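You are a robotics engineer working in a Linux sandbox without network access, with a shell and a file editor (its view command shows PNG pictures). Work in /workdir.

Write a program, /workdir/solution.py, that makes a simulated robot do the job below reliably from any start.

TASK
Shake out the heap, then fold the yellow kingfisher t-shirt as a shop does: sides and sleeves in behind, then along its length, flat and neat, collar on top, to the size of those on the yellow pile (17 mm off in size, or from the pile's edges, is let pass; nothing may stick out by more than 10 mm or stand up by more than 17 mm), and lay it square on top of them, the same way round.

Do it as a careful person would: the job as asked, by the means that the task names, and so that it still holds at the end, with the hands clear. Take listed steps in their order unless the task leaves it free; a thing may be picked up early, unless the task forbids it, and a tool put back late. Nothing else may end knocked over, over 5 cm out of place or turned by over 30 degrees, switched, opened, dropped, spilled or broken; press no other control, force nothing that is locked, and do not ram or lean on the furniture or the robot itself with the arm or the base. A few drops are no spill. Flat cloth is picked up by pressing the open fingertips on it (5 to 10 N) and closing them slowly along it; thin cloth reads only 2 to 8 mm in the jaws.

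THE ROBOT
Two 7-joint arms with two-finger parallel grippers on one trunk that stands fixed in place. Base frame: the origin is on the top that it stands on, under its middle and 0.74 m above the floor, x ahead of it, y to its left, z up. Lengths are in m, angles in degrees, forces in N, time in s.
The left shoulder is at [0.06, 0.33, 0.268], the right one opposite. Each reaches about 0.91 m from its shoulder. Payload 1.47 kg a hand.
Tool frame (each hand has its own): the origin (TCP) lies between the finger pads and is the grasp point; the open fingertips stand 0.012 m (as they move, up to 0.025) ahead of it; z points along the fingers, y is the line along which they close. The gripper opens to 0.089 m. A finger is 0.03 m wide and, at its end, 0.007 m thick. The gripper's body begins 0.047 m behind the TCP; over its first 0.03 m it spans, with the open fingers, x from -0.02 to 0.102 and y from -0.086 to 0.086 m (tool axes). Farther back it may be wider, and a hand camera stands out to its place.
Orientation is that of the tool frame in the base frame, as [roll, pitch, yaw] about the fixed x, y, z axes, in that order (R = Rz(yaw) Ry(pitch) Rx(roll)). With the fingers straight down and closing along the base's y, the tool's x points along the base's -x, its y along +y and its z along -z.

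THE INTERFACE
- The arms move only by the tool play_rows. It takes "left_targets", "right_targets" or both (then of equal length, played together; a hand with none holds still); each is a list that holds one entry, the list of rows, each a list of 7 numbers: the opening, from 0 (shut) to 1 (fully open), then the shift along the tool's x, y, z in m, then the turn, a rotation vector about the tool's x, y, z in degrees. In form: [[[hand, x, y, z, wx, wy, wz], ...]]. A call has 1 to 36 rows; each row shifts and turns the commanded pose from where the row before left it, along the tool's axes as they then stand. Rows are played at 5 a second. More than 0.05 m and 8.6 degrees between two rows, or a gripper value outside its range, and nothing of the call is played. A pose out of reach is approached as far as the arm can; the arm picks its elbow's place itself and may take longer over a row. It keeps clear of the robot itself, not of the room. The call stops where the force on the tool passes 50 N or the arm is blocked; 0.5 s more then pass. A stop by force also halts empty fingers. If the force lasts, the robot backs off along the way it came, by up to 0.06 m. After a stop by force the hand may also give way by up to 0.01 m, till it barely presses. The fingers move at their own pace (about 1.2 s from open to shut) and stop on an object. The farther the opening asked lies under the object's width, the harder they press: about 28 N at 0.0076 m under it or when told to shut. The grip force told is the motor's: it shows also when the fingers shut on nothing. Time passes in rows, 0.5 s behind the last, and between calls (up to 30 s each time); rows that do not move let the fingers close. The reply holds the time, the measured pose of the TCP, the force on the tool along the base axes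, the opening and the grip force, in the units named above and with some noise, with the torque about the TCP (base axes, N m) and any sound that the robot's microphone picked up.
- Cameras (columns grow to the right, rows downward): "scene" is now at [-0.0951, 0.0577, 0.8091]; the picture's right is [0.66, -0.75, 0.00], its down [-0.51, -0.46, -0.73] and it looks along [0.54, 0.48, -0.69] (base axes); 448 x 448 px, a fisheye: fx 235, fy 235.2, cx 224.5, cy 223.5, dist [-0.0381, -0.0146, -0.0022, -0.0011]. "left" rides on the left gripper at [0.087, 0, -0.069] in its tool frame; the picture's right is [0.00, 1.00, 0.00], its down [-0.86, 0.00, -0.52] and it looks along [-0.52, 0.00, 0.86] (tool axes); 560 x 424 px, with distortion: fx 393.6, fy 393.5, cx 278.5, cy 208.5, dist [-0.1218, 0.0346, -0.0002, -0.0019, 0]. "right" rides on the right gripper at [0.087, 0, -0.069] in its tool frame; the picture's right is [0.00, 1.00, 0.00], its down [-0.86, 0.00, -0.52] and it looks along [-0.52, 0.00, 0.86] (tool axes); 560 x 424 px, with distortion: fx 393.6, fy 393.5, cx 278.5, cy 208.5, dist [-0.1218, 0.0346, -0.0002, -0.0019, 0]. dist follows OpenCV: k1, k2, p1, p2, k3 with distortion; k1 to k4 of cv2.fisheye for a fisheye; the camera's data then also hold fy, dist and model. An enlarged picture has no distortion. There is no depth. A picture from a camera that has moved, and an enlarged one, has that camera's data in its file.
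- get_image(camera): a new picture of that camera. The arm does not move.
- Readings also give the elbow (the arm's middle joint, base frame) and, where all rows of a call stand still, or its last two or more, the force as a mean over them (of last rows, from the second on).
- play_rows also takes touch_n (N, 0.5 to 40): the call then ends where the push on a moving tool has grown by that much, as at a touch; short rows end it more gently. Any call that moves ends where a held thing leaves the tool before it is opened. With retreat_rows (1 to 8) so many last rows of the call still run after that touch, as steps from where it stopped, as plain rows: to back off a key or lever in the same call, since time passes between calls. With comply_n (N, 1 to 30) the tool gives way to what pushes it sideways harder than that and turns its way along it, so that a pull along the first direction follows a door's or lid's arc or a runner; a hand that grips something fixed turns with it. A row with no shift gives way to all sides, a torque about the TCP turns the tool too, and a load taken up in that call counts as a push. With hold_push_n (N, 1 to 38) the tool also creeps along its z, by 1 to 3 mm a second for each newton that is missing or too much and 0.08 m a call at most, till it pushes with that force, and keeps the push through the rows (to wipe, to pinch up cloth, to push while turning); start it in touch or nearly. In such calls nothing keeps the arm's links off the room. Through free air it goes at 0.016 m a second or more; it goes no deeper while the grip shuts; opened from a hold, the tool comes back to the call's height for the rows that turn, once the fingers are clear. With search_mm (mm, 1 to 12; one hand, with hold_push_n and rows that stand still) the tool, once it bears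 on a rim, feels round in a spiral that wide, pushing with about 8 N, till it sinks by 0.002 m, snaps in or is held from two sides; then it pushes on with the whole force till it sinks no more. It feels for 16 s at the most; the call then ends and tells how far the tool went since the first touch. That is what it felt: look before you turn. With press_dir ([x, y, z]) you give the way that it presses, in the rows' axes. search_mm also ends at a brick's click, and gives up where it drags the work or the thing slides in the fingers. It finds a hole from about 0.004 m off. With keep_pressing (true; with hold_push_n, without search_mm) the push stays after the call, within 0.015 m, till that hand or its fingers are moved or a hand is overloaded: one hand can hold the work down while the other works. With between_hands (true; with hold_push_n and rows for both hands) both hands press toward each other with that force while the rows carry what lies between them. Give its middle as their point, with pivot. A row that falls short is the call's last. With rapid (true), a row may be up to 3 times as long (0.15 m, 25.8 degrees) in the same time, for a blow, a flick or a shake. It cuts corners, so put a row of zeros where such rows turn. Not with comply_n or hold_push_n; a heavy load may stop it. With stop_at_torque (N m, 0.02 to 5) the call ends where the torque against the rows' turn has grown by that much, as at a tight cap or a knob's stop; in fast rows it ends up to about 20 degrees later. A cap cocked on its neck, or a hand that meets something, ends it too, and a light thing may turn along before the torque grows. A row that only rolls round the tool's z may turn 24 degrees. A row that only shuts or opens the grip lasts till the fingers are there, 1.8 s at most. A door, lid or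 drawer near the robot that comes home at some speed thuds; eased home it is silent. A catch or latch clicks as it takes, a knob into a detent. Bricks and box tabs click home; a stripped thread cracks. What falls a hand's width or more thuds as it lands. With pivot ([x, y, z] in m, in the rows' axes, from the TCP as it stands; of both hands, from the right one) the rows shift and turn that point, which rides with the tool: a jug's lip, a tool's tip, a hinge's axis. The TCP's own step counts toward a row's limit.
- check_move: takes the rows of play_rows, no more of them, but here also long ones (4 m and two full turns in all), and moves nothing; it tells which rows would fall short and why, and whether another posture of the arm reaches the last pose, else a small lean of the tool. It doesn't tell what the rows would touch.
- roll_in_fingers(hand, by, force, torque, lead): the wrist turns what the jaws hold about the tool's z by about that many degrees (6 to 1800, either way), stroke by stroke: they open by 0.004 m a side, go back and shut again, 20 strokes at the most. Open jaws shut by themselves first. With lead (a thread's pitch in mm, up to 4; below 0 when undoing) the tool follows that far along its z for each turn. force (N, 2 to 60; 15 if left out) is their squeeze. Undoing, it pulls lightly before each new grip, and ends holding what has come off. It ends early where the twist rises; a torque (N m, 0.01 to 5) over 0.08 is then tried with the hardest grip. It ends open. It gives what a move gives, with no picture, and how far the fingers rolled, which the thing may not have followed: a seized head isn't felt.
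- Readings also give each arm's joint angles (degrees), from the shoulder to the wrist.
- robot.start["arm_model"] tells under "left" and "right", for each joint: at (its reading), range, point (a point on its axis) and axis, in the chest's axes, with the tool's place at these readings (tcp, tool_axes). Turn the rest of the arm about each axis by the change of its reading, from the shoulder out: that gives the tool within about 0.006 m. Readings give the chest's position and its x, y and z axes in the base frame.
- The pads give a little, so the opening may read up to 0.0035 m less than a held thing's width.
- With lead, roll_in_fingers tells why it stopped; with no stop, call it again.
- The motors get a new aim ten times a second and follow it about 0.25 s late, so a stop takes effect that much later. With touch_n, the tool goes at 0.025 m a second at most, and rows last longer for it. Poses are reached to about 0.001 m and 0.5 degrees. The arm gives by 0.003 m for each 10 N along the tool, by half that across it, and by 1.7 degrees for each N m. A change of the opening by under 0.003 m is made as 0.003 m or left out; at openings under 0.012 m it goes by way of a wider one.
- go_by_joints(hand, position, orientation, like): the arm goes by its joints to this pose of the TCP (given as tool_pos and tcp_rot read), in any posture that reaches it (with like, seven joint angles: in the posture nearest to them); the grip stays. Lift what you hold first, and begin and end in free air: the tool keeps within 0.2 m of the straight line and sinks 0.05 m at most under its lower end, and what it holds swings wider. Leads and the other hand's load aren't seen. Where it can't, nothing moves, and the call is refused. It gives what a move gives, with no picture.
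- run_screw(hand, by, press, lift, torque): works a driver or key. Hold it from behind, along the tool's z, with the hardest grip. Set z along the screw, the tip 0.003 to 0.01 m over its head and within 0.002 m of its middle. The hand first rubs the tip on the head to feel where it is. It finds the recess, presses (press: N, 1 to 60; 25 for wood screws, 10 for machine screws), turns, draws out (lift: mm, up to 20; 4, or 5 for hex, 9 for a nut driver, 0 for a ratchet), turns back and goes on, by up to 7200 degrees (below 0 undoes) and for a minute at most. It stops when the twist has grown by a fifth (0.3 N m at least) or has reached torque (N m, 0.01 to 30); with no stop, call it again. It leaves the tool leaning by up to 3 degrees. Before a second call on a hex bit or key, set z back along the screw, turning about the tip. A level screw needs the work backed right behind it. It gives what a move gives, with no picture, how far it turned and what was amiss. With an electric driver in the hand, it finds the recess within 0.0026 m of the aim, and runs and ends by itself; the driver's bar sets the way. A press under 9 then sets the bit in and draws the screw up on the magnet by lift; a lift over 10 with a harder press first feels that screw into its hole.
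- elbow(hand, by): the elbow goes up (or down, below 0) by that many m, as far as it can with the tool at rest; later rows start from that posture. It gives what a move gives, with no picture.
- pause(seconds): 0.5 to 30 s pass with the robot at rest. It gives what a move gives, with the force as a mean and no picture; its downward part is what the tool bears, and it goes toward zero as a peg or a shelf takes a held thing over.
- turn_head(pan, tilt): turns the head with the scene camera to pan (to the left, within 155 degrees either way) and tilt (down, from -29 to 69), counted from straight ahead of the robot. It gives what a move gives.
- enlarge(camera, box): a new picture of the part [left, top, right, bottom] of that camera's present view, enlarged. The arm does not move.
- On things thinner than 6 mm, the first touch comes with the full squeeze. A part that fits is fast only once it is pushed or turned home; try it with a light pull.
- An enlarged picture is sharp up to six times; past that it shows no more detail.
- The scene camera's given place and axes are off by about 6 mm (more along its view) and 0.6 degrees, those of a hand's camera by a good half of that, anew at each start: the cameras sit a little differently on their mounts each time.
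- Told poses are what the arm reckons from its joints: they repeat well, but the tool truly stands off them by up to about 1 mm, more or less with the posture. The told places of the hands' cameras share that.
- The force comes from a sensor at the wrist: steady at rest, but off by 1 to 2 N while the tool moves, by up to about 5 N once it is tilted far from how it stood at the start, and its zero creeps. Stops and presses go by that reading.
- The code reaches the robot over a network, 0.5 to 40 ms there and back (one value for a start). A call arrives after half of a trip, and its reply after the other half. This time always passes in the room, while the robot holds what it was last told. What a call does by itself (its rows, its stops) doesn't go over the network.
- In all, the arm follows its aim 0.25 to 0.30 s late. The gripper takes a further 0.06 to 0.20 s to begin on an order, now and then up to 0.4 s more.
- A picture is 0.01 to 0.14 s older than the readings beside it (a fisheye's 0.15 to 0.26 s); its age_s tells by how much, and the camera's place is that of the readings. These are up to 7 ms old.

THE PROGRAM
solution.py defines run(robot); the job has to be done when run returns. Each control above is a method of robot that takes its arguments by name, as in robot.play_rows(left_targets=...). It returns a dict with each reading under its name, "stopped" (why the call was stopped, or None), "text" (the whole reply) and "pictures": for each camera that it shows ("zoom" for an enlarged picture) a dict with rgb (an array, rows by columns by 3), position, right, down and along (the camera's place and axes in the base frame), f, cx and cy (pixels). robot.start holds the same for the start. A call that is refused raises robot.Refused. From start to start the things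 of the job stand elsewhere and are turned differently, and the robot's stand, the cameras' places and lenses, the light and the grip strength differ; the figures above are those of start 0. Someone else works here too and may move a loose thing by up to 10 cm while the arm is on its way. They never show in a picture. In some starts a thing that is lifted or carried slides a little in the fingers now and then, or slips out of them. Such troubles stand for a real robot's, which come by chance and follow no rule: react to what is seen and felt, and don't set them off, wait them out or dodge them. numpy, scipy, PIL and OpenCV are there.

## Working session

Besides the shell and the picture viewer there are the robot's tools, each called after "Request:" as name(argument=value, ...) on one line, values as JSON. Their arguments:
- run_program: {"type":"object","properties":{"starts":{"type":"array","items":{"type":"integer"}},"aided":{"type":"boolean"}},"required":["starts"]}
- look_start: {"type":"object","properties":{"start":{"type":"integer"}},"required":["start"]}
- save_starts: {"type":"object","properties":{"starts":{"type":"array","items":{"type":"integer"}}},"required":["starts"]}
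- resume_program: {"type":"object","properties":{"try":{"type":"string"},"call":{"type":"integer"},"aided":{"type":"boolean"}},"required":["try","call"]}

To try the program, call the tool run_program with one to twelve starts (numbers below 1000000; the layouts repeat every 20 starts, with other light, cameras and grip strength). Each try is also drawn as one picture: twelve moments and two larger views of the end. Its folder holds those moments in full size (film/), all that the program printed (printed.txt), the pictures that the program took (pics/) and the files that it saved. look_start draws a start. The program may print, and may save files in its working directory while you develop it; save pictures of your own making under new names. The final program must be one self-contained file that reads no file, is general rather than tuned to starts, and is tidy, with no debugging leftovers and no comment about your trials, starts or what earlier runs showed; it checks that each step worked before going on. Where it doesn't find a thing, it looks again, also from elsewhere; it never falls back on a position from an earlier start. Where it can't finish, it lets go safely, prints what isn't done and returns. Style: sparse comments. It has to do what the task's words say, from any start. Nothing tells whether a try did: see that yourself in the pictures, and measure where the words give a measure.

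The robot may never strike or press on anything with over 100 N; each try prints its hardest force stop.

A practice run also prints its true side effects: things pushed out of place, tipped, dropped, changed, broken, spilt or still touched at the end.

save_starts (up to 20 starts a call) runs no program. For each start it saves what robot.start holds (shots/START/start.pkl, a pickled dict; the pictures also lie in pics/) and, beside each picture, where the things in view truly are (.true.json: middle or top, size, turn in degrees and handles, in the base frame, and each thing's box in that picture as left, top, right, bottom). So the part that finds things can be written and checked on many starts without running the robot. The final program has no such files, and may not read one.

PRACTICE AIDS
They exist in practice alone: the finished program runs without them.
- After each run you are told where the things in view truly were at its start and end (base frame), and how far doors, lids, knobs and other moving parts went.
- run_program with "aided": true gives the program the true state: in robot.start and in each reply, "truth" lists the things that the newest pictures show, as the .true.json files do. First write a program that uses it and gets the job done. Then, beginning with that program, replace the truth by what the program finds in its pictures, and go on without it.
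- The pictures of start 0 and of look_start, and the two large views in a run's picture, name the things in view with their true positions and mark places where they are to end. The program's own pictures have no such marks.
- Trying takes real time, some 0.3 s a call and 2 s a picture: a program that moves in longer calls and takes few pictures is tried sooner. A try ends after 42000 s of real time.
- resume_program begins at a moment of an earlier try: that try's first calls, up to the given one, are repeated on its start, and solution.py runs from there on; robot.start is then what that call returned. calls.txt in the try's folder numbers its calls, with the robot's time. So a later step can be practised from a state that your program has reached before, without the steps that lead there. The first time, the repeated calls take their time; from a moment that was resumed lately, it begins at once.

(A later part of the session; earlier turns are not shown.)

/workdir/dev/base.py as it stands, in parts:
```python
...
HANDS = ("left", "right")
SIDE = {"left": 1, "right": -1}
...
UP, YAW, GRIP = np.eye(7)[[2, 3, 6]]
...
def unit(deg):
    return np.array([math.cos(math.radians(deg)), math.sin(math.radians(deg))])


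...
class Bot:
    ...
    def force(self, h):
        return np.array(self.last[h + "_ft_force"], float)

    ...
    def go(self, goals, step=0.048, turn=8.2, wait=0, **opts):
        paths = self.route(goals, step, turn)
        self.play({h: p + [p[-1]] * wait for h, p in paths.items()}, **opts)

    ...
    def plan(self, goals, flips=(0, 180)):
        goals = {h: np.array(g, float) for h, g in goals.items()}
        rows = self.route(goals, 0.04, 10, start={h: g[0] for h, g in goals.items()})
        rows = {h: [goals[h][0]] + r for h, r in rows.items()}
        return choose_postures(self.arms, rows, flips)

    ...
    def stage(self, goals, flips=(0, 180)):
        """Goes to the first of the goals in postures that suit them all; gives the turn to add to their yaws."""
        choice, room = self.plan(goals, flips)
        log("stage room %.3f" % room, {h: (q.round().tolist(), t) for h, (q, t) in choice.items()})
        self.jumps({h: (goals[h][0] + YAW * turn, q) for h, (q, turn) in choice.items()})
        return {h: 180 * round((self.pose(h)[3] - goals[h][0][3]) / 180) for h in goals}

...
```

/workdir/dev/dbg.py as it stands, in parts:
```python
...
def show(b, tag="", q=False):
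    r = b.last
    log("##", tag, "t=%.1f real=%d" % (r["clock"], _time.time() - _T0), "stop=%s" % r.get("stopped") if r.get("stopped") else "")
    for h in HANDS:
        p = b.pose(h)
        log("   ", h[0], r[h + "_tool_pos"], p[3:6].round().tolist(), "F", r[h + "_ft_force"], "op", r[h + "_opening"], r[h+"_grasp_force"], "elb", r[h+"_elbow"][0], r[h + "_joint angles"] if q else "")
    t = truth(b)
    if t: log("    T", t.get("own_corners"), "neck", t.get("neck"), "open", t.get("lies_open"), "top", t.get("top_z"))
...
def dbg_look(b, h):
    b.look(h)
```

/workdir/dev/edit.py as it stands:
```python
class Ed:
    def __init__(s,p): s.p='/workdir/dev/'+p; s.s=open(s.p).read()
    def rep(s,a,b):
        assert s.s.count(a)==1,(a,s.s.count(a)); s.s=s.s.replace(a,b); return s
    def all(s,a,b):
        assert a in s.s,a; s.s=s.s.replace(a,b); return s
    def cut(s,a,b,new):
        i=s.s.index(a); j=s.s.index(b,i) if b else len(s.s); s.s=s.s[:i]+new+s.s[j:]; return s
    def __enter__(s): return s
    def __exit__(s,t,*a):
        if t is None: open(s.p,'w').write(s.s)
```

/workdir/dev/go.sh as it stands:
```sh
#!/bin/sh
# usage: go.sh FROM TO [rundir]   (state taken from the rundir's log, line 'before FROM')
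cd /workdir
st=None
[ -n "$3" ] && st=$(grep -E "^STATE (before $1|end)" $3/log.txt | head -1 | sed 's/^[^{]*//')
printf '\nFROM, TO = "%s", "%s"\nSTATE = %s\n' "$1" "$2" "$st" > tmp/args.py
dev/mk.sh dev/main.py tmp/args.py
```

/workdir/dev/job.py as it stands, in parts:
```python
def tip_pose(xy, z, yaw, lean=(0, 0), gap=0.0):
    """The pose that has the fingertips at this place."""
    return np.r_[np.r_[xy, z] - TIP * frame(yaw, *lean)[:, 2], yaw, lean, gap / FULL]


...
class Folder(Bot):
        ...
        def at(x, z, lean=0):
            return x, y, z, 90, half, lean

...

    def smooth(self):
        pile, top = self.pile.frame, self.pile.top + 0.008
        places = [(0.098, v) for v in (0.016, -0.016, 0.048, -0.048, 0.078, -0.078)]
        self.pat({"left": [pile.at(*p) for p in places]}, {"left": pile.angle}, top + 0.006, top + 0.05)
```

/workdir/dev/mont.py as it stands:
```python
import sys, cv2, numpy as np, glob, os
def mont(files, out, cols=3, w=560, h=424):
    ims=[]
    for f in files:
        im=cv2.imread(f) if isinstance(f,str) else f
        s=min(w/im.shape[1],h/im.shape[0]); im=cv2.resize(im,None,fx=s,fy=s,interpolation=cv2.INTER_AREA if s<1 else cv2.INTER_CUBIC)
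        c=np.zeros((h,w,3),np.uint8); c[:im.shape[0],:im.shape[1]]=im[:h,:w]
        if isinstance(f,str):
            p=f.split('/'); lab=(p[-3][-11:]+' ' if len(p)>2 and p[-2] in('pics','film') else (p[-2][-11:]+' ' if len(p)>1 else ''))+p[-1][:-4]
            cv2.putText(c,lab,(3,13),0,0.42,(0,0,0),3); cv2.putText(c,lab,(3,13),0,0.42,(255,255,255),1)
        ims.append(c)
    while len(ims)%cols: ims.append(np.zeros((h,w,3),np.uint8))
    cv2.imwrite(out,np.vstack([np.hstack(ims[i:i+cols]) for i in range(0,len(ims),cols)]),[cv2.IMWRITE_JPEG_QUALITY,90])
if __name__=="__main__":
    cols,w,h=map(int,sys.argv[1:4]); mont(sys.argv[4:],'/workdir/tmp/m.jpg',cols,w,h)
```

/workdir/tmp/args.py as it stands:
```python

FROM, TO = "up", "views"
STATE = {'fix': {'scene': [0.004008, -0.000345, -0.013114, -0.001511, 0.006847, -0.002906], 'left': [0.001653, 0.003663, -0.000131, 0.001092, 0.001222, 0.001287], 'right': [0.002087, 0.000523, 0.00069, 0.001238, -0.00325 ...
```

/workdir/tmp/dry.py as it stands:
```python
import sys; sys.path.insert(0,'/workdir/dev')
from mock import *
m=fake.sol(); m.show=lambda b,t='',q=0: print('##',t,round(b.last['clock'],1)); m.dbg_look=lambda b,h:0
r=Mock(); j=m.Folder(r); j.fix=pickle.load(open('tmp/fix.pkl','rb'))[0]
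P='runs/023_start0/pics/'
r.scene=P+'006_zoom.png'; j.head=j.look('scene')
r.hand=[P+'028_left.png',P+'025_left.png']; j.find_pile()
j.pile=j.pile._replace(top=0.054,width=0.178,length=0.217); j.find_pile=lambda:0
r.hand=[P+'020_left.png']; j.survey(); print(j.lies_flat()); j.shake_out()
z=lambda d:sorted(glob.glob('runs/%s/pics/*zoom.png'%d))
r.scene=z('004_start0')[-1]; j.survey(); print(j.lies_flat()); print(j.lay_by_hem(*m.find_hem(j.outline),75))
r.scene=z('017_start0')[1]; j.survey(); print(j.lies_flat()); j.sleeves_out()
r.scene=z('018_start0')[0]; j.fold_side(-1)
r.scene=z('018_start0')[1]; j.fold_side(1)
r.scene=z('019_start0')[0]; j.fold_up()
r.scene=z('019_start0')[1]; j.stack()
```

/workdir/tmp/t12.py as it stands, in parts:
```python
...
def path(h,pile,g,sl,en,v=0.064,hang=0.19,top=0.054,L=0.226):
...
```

View /workdir/tmp/m.jpg

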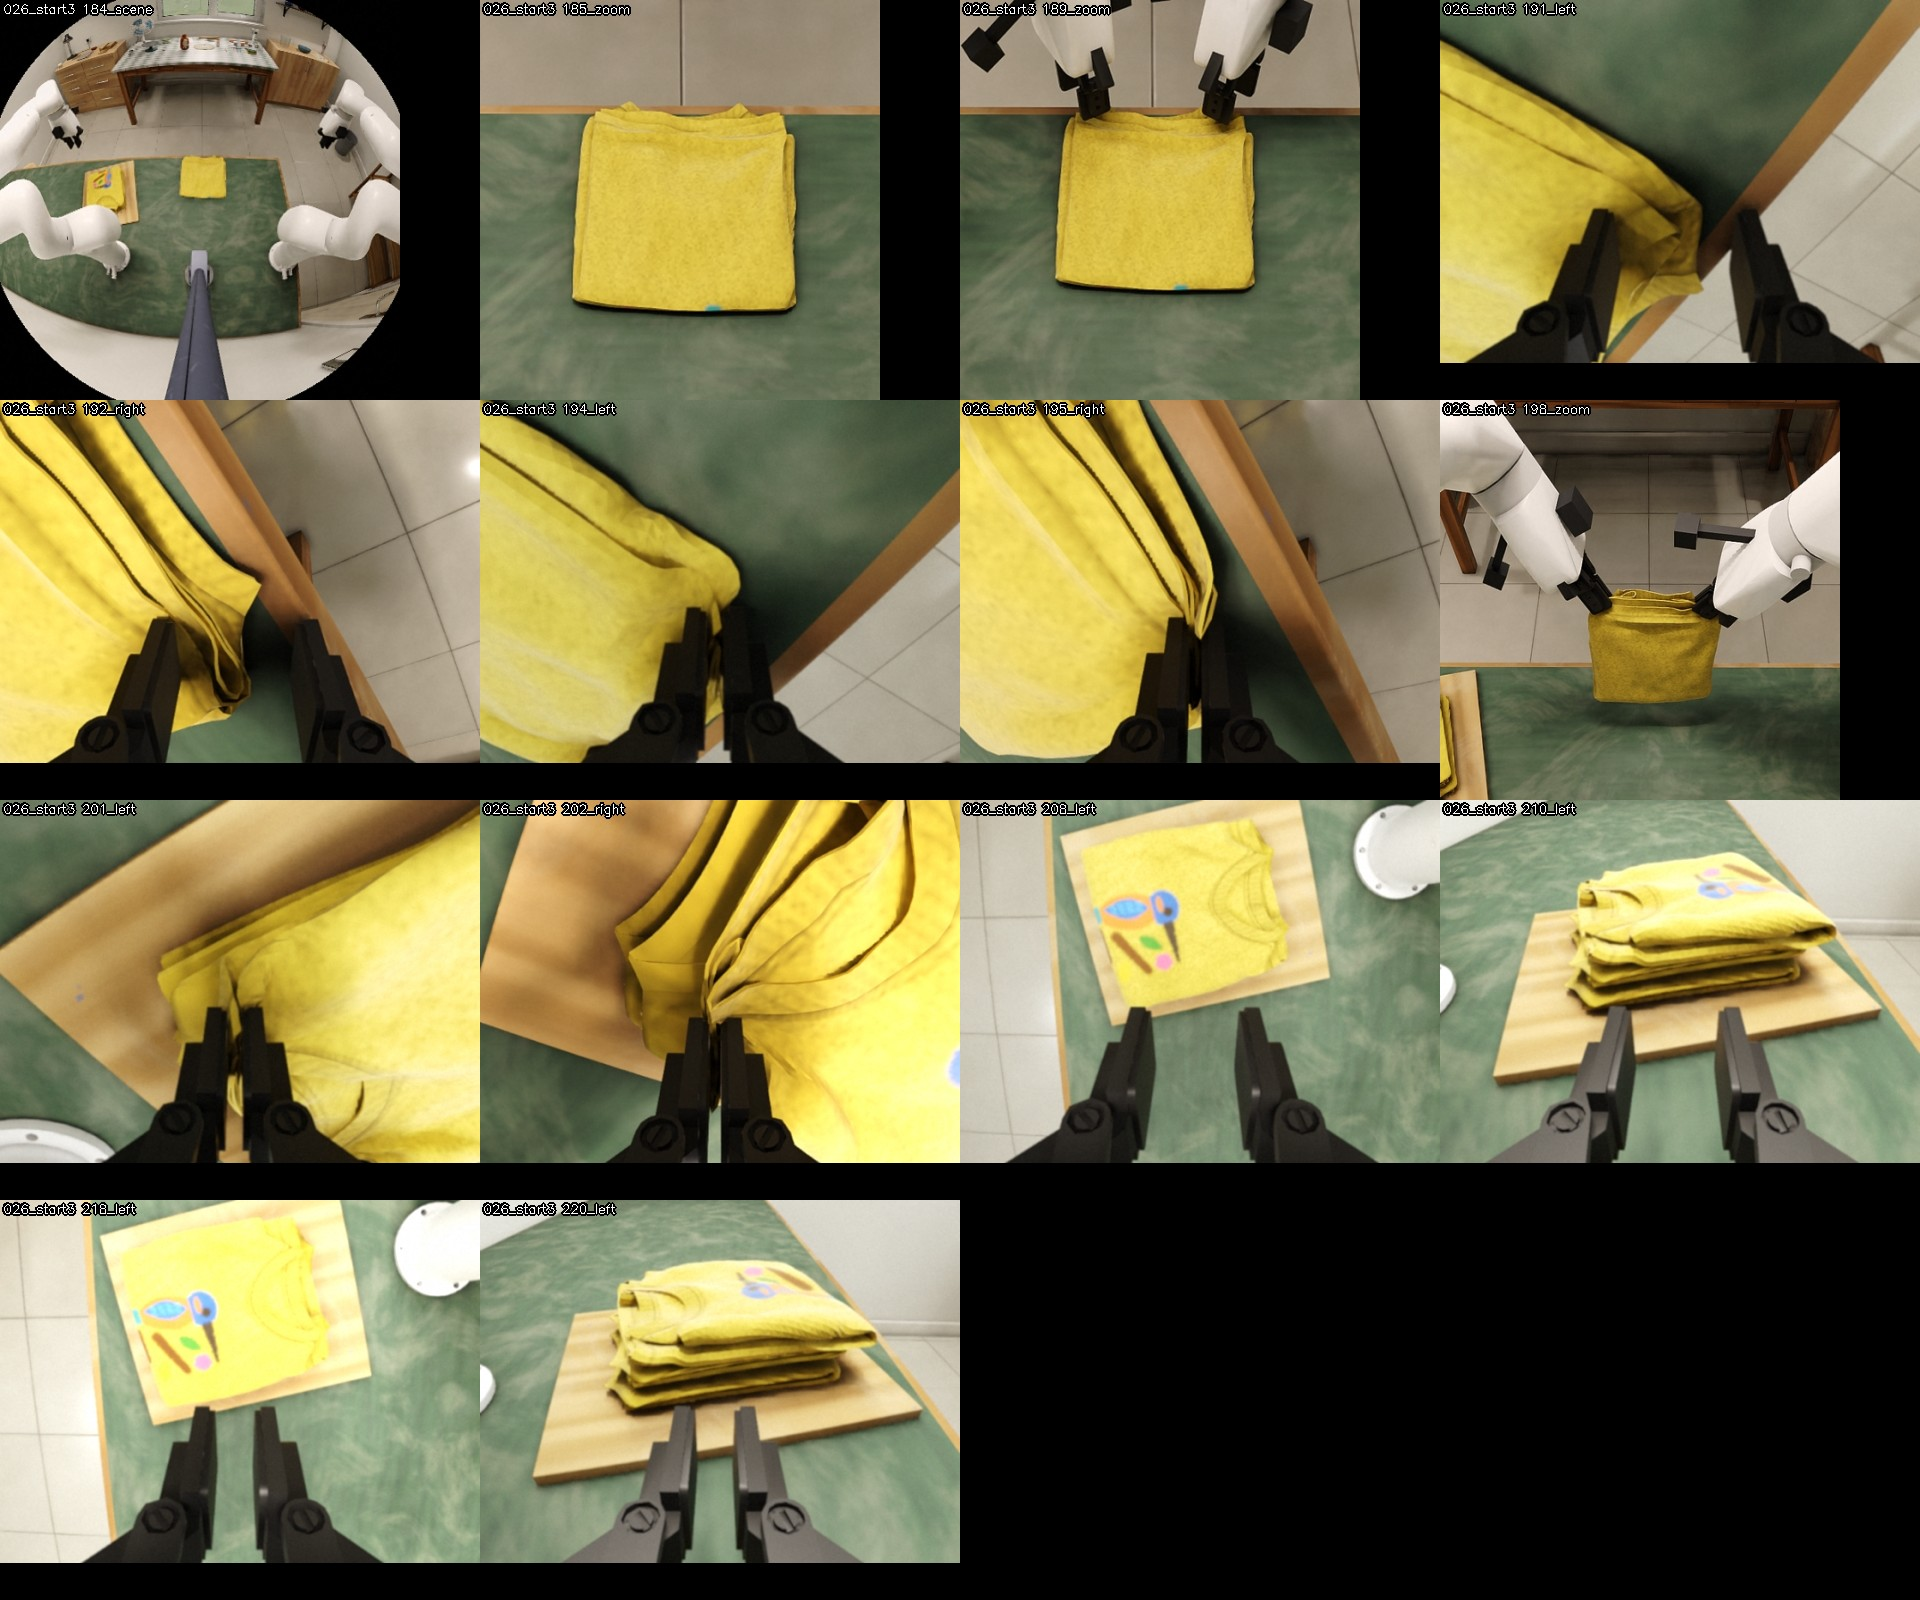

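```bash
cd /workdir && P=runs/026_start3/pics; python3 - <<'EOF'
import cv2, numpy as np
P='runs/026_start3/pics/'
def c(n,box):
    im=cv2.imread(P+n)[box[1]:box[3],box[0]:box[2]].astype(np.float32)/255
    im=(im**1.8*255).astype(np.uint8)
    return cv2.resize(im,(930,700),interpolation=cv2.INTER_CUBIC)
cv2.imwrite('tmp/m.jpg',np.vstack([np.hstack([c('208_left.png',(100,0,450,264)),c('210_left.png',(130,30,480,294))]),np.hstack([c('180_left.png',(100,90,450,354)),c('220_left.png',(130,30,480,294))])]))
EOF
```

```text
(no output)
```

View /workdir/tmp/m.jpg

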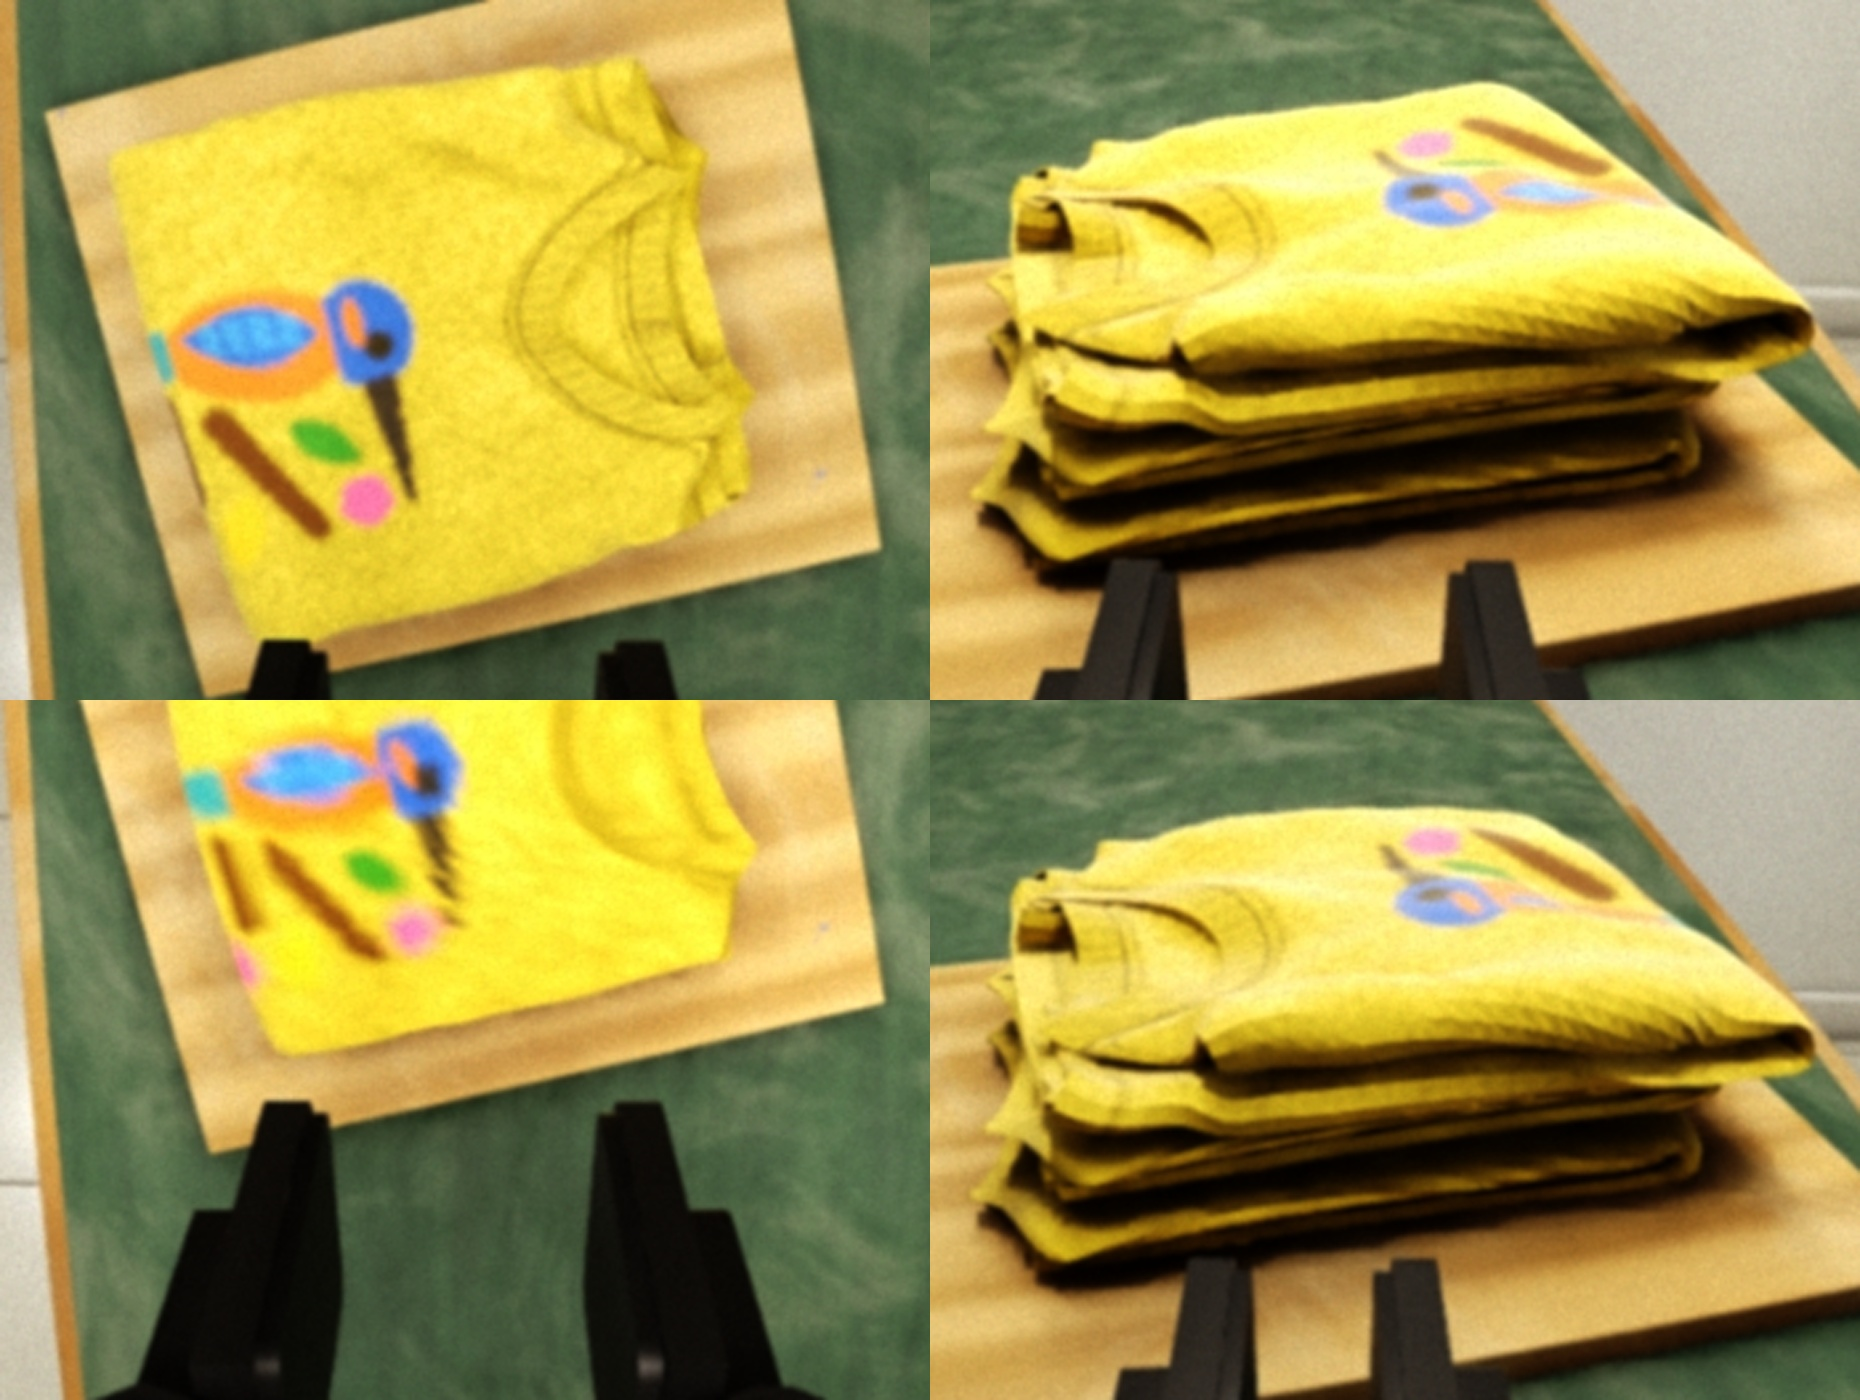

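```bash
cd /workdir
cat > tmp/t13.py <<'EOF'
import sys; sys.path.insert(0,'/workdir/tmp')
from t12 import *
for g in (0,10,20):
  for (sl,el),(sr,er) in itertools.product(((0,-80),(0,-90),(15,-80),(0,-60)),((0,-90),(20,-80),(20,-90))):
    r=[b.plan({'left':path('left',p,g,sl,el,v=0.07),'right':path('right',p,g,sr,er,v=0.07)})[1] for p in piles]
    print(g,(sl,el),(sr,er),np.round(r,3),flush=True)
EOF
python3 tmp/t13.py
```

```text
0 (0, -80) (0, -90) [-0.926 -1.327 -1.422 -0.592 -1.155 -1.584]
0 (0, -80) (20, -80) [-0.396 -0.626 -0.619 -0.173 -0.727 -0.832]
0 (0, -80) (20, -90) [-0.396 -0.626 -0.619 -0.173 -0.727 -0.832]
0 (0, -90) (0, -90) [-0.926 -1.327 -1.422 -0.592 -1.155 -1.584]
0 (0, -90) (20, -80) [-0.396 -0.626 -0.619 -0.173 -0.727 -0.832]
0 (0, -90) (20, -90) [-0.396 -0.626 -0.619 -0.173 -0.727 -0.832]
0 (15, -80) (0, -90) [-0.926 -1.327 -1.422 -0.592 -1.155 -1.584]
0 (15, -80) (20, -80) [-0.396 -0.626 -0.619 -0.173 -0.727 -0.832]
0 (15, -80) (20, -90) [-0.396 -0.626 -0.619 -0.173 -0.727 -0.832]
0 (0, -60) (0, -90) [-0.926 -1.327 -1.422 -0.592 -1.155 -1.584]
0 (0, -60) (20, -80) [-0.396 -0.626 -0.619 -0.173 -0.727 -0.832]
0 (0, -60) (20, -90) [-0.396 -0.626 -0.619 -0.173 -0.727 -0.832]
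10 (0, -80) (0, -90) [-0.397 -0.856 -0.97  -0.085 -0.627 -1.187]
10 (0, -80) (20, -80) [ 0.012 -0.266 -0.271 -0.008 -0.309 -0.449]
10 (0, -80) (20, -90) [ 0.012 -0.266 -0.271 -0.013 -0.309 -0.449]
10 (0, -90) (0, -90) [-0.397 -0.856 -0.97  -0.085 -0.627 -1.187]
10 (0, -90) (20, -80) [ 0.017 -0.266 -0.271 -0.008 -0.309 -0.449]
10 (0, -90) (20, -90) [ 0.021 -0.266 -0.271 -0.014 -0.309 -0.449]
10 (15, -80) (0, -90) [-0.397 -0.856 -0.97  -0.085 -0.627 -1.187]
10 (15, -80) (20, -80) [ 0.011 -0.266 -0.271 -0.008 -0.309 -0.449]
10 (15, -80) (20, -90) [ 0.011 -0.266 -0.271 -0.013 -0.309 -0.449]
10 (0, -60) (0, -90) [-0.397 -0.856 -0.97  -0.085 -0.627 -1.187]
10 (0, -60) (20, -80) [-0.002 -0.266 -0.271 -0.008 -0.309 -0.449]
10 (0, -60) (20, -90) [-0.002 -0.266 -0.271 -0.008 -0.309 -0.449]
20 (0, -80) (0, -90) [-0.133 -0.393 -0.575  0.009 -0.129 -0.776]
20 (0, -80) (20, -80) [ 0.006  0.006 -0.003  0.006  0.006 -0.029]
20 (0, -80) (20, -90) [ 0.016  0.006 -0.005 -0.005 -0.114 -0.045]
20 (0, -90) (0, -90) [-0.133 -0.393 -0.575  0.02  -0.129 -0.776]
20 (0, -90) (20, -80) [ 0.006  0.006  0.011  0.006  0.006 -0.029]
20 (0, -90) (20, -90) [ 0.019  0.018  0.011 -0.005 -0.114 -0.045]
20 (15, -80) (0, -90) [-0.133 -0.393 -0.575  0.01  -0.129 -0.776]
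20 (15, -80) (20, -80) [ 0.006  0.006 -0.003  0.006  0.006 -0.029]
20 (15, -80) (20, -90) [ 0.015  0.006 -0.005 -0.005 -0.114 -0.045]
20 (0, -60) (0, -90) [-0.133 -0.393 -0.575  0.003 -0.129 -0.776]
20 (0, -60) (20, -80) [ 0.004 -0.006 -0.024  0.003  0.006 -0.029]
20 (0, -60) (20, -90) [ 0.004 -0.006 -0.024  0.003 -0.114 -0.045]
```

```bash
cd /workdir && python3 - <<'EOF'
import sys; sys.path.insert(0,'dev')
from edit import Ed
with Ed('job.py') as e:
    e.cut('    def smooth(self):',None,'''    def smooth(self):
        pile, top = self.pile.frame, self.pile.top + 0.007
        def pose(h, d, z):
            s = SIDE[h]
            out = unit(pile.angle + 180 - 25 * s)
            return tip_pose(pile.at(-0.052, s * 0.062) + d * out, top + z, pile.angle + 180 + s * (-25 - 90), -5 * s * pile.V, 0.0)
        turns = self.stage({h: [pose(h, 0, 0.13), pose(h, 0, 0.01), pose(h, 0.02, 0.01)] for h in HANDS})
        self.go({h: [pose(h, 0, z) + YAW * turns[h] for z in (0.05, 0.03)] for h in HANDS}, wait=2); show(self, "hover")
        rest = {h: self.force(h)[2] for h in HANDS}
        z = dict.fromkeys(HANDS, 0.011)
        for _ in range(4):
            self.go({h: pose(h, 0, z[h]) + YAW * turns[h] for h in HANDS}, 0.008, wait=2); show(self, "touch %s" % z)
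            light = [h for h in HANDS if self.force(h)[2] - rest[h] < 0.8]
            if not light:
                break
            for h in light:
                z[h] -= 0.002
        for h in HANDS: dbg_look(self, h)
        self.go({h: pose(h, 0.02, z[h]) + YAW * turns[h] for h in HANDS}, 0.004); show(self, "drawn")
        for h in HANDS: dbg_look(self, h)
        self.go({h: [pose(h, 0.02, 0.03) + YAW * turns[h], pose(h, 0, 0.13) + YAW * turns[h]] for h in HANDS})
''')
EOF
dev/go.sh up views runs/024_start3 && echo 'j.smooth()' >> tmp/dry.py && python3 tmp/dry.py 2>&1 | tail -9
```

```text
stage room 0.045 {'left': ([78.0, 49.0, -25.0, 100.0, -27.0, 107.0, 148.0], np.float64(0.0))}
## end 152.3
stage room 0.029 {'left': ([-30.0, -33.0, 0.0, 149.0, 4.0, 68.0, 29.0], np.float64(180.0)), 'right': ([69.0, 52.0, 0.0, 43.0, 2.0, 81.0, 138.0], np.float64(-180.0))}
## hover 153.8
## touch {'left': 0.011, 'right': 0.011} 155.3
## touch {'left': 0.009, 'right': 0.009} 156.4
## touch {'left': 0.006999999999999999, 'right': 0.006999999999999999} 157.5
## touch {'left': 0.004999999999999999, 'right': 0.004999999999999999} 158.6
## drawn 160.3
```

Request:
resume_program(try="runs/024_start3", call=121, aided=true)

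```text
start 3: the program ran to its end; ended at 341 s after 74 calls; force stops 0; side effects: none; picture: runs/027_start3/film.png
truly, at the start (base frame, m): yellow kingfisher t-shirt middle [0.281, 0.093, 0.032], its own corners (two of the hem, then the upper outer ends) [[0.285, 0.014, 0.001], [0.276, 0.086, 0.001], [0.379, 0.142, 0.001], [0.204, 0.038, 0.001]], the middle of its top edge [0.303, 0.177, 0.005], 21% lying open; folded yellow t-shirt middle [0.34, 0.417, 0.043], turned 104.0 degrees; folded yellow t-shirt middle [0.33, 0.405, 0.022], turned 102.0 degrees; shirt ware board middle [0.336, 0.411, 0.006], turned 103.0 degrees
truly, at the end (base frame, m): yellow kingfisher t-shirt middle [0.359, 0.428, 0.07], its own corners (two of the hem, then the upper outer ends) [[0.253, 0.356, 0.066], [0.242, 0.42, 0.071], [0.372, 0.413, 0.058], [0.412, 0.448, 0.086]], the middle of its top edge [0.271, 0.406, 0.059], 27% lying open; folded yellow t-shirt middle [0.34, 0.417, 0.043], turned 104.0 degrees; folded yellow t-shirt middle [0.33, 0.405, 0.022], turned 102.0 degrees; shirt ware board middle [0.336, 0.411, 0.006], turned 103.0 degrees
```

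```bash
cd /workdir; grep -v "^STATE" runs/027_start3/log.txt | cut -c1-240 | tail -n +32; P=runs/027_start3/pics; python3 dev/mont.py 4 480 400 $(ls $P/*.png | tail -16)
```

```text
pile [0.3396 0.4165] 14.0 [0.2224 0.1817 0.044 ]
## survey t=265.1 real=158 
    l [0.4005, 0.47, 0.3001] [180.0, -0.0, -0.0] F [0.0, 0.2, 0.4] op 0.0299 0.0 elb 0.0059 
    r [0.4006, -0.4694, 0.2999] [180.0, 0.0, 0.0] F [-0.3, 0.4, 0.5] op 0.0139 0.0 elb 0.0049 
    T [[0.52, -0.053, 0.006], [0.527, 0.003, 0.004], [0.443, -0.053, 0.015], [0.424, 0.0, 0.005]] neck [0.533, -0.015, 0.002] open 0.29 top 0.033
package [ 0.3217 -0.0128] -2.0 0.199 0.2272
tips {'left': array([0.22653324, 0.0556973 ]), 'right': array([ 0.22721729, -0.05034294])} 0.18387526336478854 0.0026771833985314852
stage room 0.002 {'left': ([8.0, 20.0, 25.0, 107.0, -10.0, 56.0, 155.0], (180.0)), 'right': ([-36.0, 39.0, 75.0, 109.0, -42.0, 66.0, -2.0], (0.0))}
## pressed t=275.0 real=171 
    l [0.5292, 0.0579, 0.0282] [298.0, -7.0, -4.0] F [0.5, 0.4, 3.0] op 0.0422 0.0 elb 0.261 
    r [0.5239, -0.0933, 0.0286] [238.0, -7.0, 4.0] F [0.1, -0.6, 2.0] op 0.0425 0.1 elb 0.2968 
    T [[0.52, -0.053, 0.005], [0.527, 0.003, 0.003], [0.444, -0.053, 0.015], [0.424, 0.0, 0.005]] neck [0.533, -0.015, 0.002] open 0.3 top 0.032
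## shut t=277.9 real=211 
    l [0.5165, 0.0489, 0.0287] [298.0, -14.0, -8.0] F [1.3, 0.8, 10.2] op 0.0065 14.5 elb 0.2721 
    r [0.5122, -0.0834, 0.0287] [238.0, -14.0, 8.0] F [2.1, -1.3, 10.8] op 0.0041 26.4 elb 0.3038 
    T [[0.521, -0.049, 0.005], [0.528, 0.004, 0.003], [0.447, -0.053, 0.014], [0.428, 0.001, 0.005]] neck [0.534, -0.014, 0.002] open 0.28 top 0.033
## lifted t=281.1 real=251 
    l [0.4199, 0.0641, 0.2932] [270.0, -6.0, -30.0] F [0.2, 0.2, -0.1] op 0.0048 26.0 elb 0.032 
    r [0.4061, -0.0908, 0.2922] [261.0, 17.0, 28.0] F [0.3, 0.4, -1.8] op 0.0041 25.7 elb 0.1091 
    T [[0.43, -0.047, 0.276], [0.433, 0.011, 0.281], [0.459, -0.02, 0.166], [0.406, 0.009, 0.116]] neck [0.454, 0.032, 0.246] open 0.13 top 0.294
## laid t=288.6 real=347 
    l [0.2519, 0.4667, 0.087] [254.0, 8.0, -3.0] F [0.1, -2.1, 4.2] op 0.0048 25.6 elb -0.027 [-49.6, -39.6, 12.7, 176.2, 24.0, 41.3, 16.5]
    r [0.2843, 0.3366, 0.0861] [314.0, 5.0, 6.0] F [-0.5, 1.1, 1.7] op 0.0041 26.0 elb 0.2248 [44.9, 60.4, 48.7, 66.6, -50.0, 64.5, -40.0]
    T [[0.274, 0.371, 0.07], [0.254, 0.422, 0.071], [0.38, 0.415, 0.058], [0.416, 0.453, 0.086]] neck [0.282, 0.407, 0.063] open 0.25 top 0.113
## released t=290.7 real=372 
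    l [0.218, 0.4764, 0.1646] [254.0, 8.0, -3.0] F [-0.1, 0.3, 0.4] op 0.0303 0.1 elb -0.054 
    r [0.2592, 0.3112, 0.1652] [314.0, 6.0, 6.0] F [0.1, 0.3, -0.1] op 0.0299 0.1 elb 0.2201 
    T [[0.27, 0.37, 0.068], [0.25, 0.42, 0.072], [0.38, 0.415, 0.058], [0.419, 0.453, 0.086]] neck [0.282, 0.405, 0.059] open 0.27 top 0.11
stage room 0.084 {'left': ([-40.0, -21.0, 0.0, 114.0, 15.0, 100.0, -129.0], (0.0))}
stage room 0.039 {'left': ([80.0, 44.0, -25.0, 109.0, -26.0, 104.0, 152.0], (0.0))}
## end t=305.1 real=384 
    l [0.34, 0.1666, 0.1101] [270.0, 0.0, 85.0] F [0.2, -0.1, 0.3] op 0.0303 0.1 elb 0.127 
    r [0.3998, -0.4712, 0.2995] [180.0, 0.0, 0.0] F [-0.1, 0.2, 0.2] op 0.0299 0.1 elb 0.005 
    T [[0.27, 0.37, 0.068], [0.25, 0.42, 0.072], [0.38, 0.415, 0.058], [0.419, 0.453, 0.086]] neck [0.282, 0.405, 0.059] open 0.27 top 0.11
REPORT pile [0.34, 0.417, 0.043] 104.0 corners [[131.0, -71.0], [89.0, 105.0], [-93.0, 83.0], [-84.0, -88.0]] neck [-59.   2.] own [[-79.0, -29.0], [-87.0, 25.0], [38.0, -12.0], [85.0, 16.0]] top 0.11 centre [30.  7.] 0.071
stage room 0.014 {'left': ([-66.0, -47.0, 25.0, 155.0, 23.0, 74.0, 23.0], (179.99999999999997)), 'right': ([69.0, 58.0, 0.0, 33.0, 3.0, 84.0, 120.0], (-180.0))}
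## hover t=316.9 real=396 
    l [0.2728, 0.4654, 0.1059] [259.0, 1.0, -5.0] F [-0.2, 0.2, 0.2] op 0.0 20.3 elb 0.02 
    r [0.3044, 0.3412, 0.1056] [129.0, -1.0, 5.0] F [0.1, 0.1, -0.1] op 0.0 20.5 elb 0.1561 
    T [[0.27, 0.37, 0.068], [0.25, 0.42, 0.072], [0.38, 0.415, 0.058], [0.419, 0.453, 0.086]] neck [0.282, 0.405, 0.059] open 0.27 top 0.11
## touch {'left': 0.011, 'right': 0.011} t=318.4 real=411 
    l [0.2744, 0.4664, 0.0872] [259.0, 1.0, -5.0] F [-0.5, 0.0, 2.6] op 0.0 20.5 elb 0.0309 
    r [0.3045, 0.3422, 0.0872] [129.0, -1.0, 5.0] F [-0.1, -0.1, -0.1] op 0.0 20.3 elb 0.157 
    T [[0.27, 0.37, 0.068], [0.25, 0.42, 0.072], [0.38, 0.415, 0.058], [0.418, 0.453, 0.086]] neck [0.282, 0.405, 0.059] open 0.27 top 0.111
## touch {'left': 0.011, 'right': 0.009} t=319.5 real=425 
    l [0.2743, 0.4664, 0.0872] [259.0, 1.0, -5.0] F [-0.4, -0.1, 2.7] op 0.0 19.8 elb 0.0309 
    r [0.3055, 0.3412, 0.0853] [129.0, -1.0, 5.0] F [-0.4, 0.1, -0.1] op 0.0 20.9 elb 0.157 
    T [[0.27, 0.368, 0.069], [0.25, 0.42, 0.072], [0.38, 0.415, 0.058], [0.418, 0.453, 0.086]] neck [0.282, 0.405, 0.059] open 0.26 top 0.111
## touch {'left': 0.011, 'right': 0.006999999999999999} t=320.7 real=440 
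    l [0.2743, 0.4664, 0.0872] [259.0, 1.0, -5.0] F [-0.4, 0.0, 2.7] op 0.0 19.8 elb 0.0309 
    r [0.3046, 0.3418, 0.0831] [129.0, -1.0, 5.0] F [0.4, -0.3, 1.0] op 0.0 20.5 elb 0.157 
    T [[0.27, 0.369, 0.068], [0.25, 0.42, 0.072], [0.38, 0.415, 0.058], [0.418, 0.453, 0.086]] neck [0.282, 0.405, 0.059] open 0.26 top 0.111
## drawn t=322.2 real=466 
    l [0.2553, 0.4703, 0.0869] [259.0, 1.0, -5.0] F [1.3, 0.3, 1.7] op 0.0 20.0 elb 0.0231 
    r [0.289, 0.3295, 0.0828] [130.0, -1.0, 5.0] F [0.6, 0.5, 0.9] op 0.0 21.6 elb 0.1489 
    T [[0.254, 0.356, 0.066], [0.242, 0.421, 0.071], [0.372, 0.413, 0.058], [0.408, 0.448, 0.087]] neck [0.271, 0.407, 0.063] open 0.27 top 0.117
stage room 0.084 {'left': ([-40.0, -21.0, 0.0, 114.0, 15.0, 100.0, -129.0], (0.0))}
stage room 0.039 {'left': ([80.0, 44.0, -25.0, 109.0, -26.0, 104.0, 152.0], (0.0))}
## end t=337.1 real=492 
    l [0.34, 0.1667, 0.1099] [270.0, 0.0, 85.0] F [0.0, 0.1, 0.2] op 0.0 20.1 elb 0.124 
    r [0.4002, -0.4702, 0.2999] [180.0, 0.0, -0.0] F [0.2, 0.0, 0.2] op 0.0 20.9 elb 0.005 
    T [[0.253, 0.356, 0.066], [0.242, 0.42, 0.071], [0.372, 0.413, 0.058], [0.412, 0.448, 0.086]] neck [0.271, 0.406, 0.059] open 0.27 top 0.113
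REPORT pile [0.34, 0.417, 0.043] 104.0 corners [[118.0, -77.0], [84.0, 105.0], [-98.0, 83.0], [-91.0, -92.0]] neck [-70.   6.] own [[-99.0, -38.0], [-94.0, 27.0], [30.0, -12.0], [77.0, 13.0]] top 0.113 centre [21.  6.] 0.07
```

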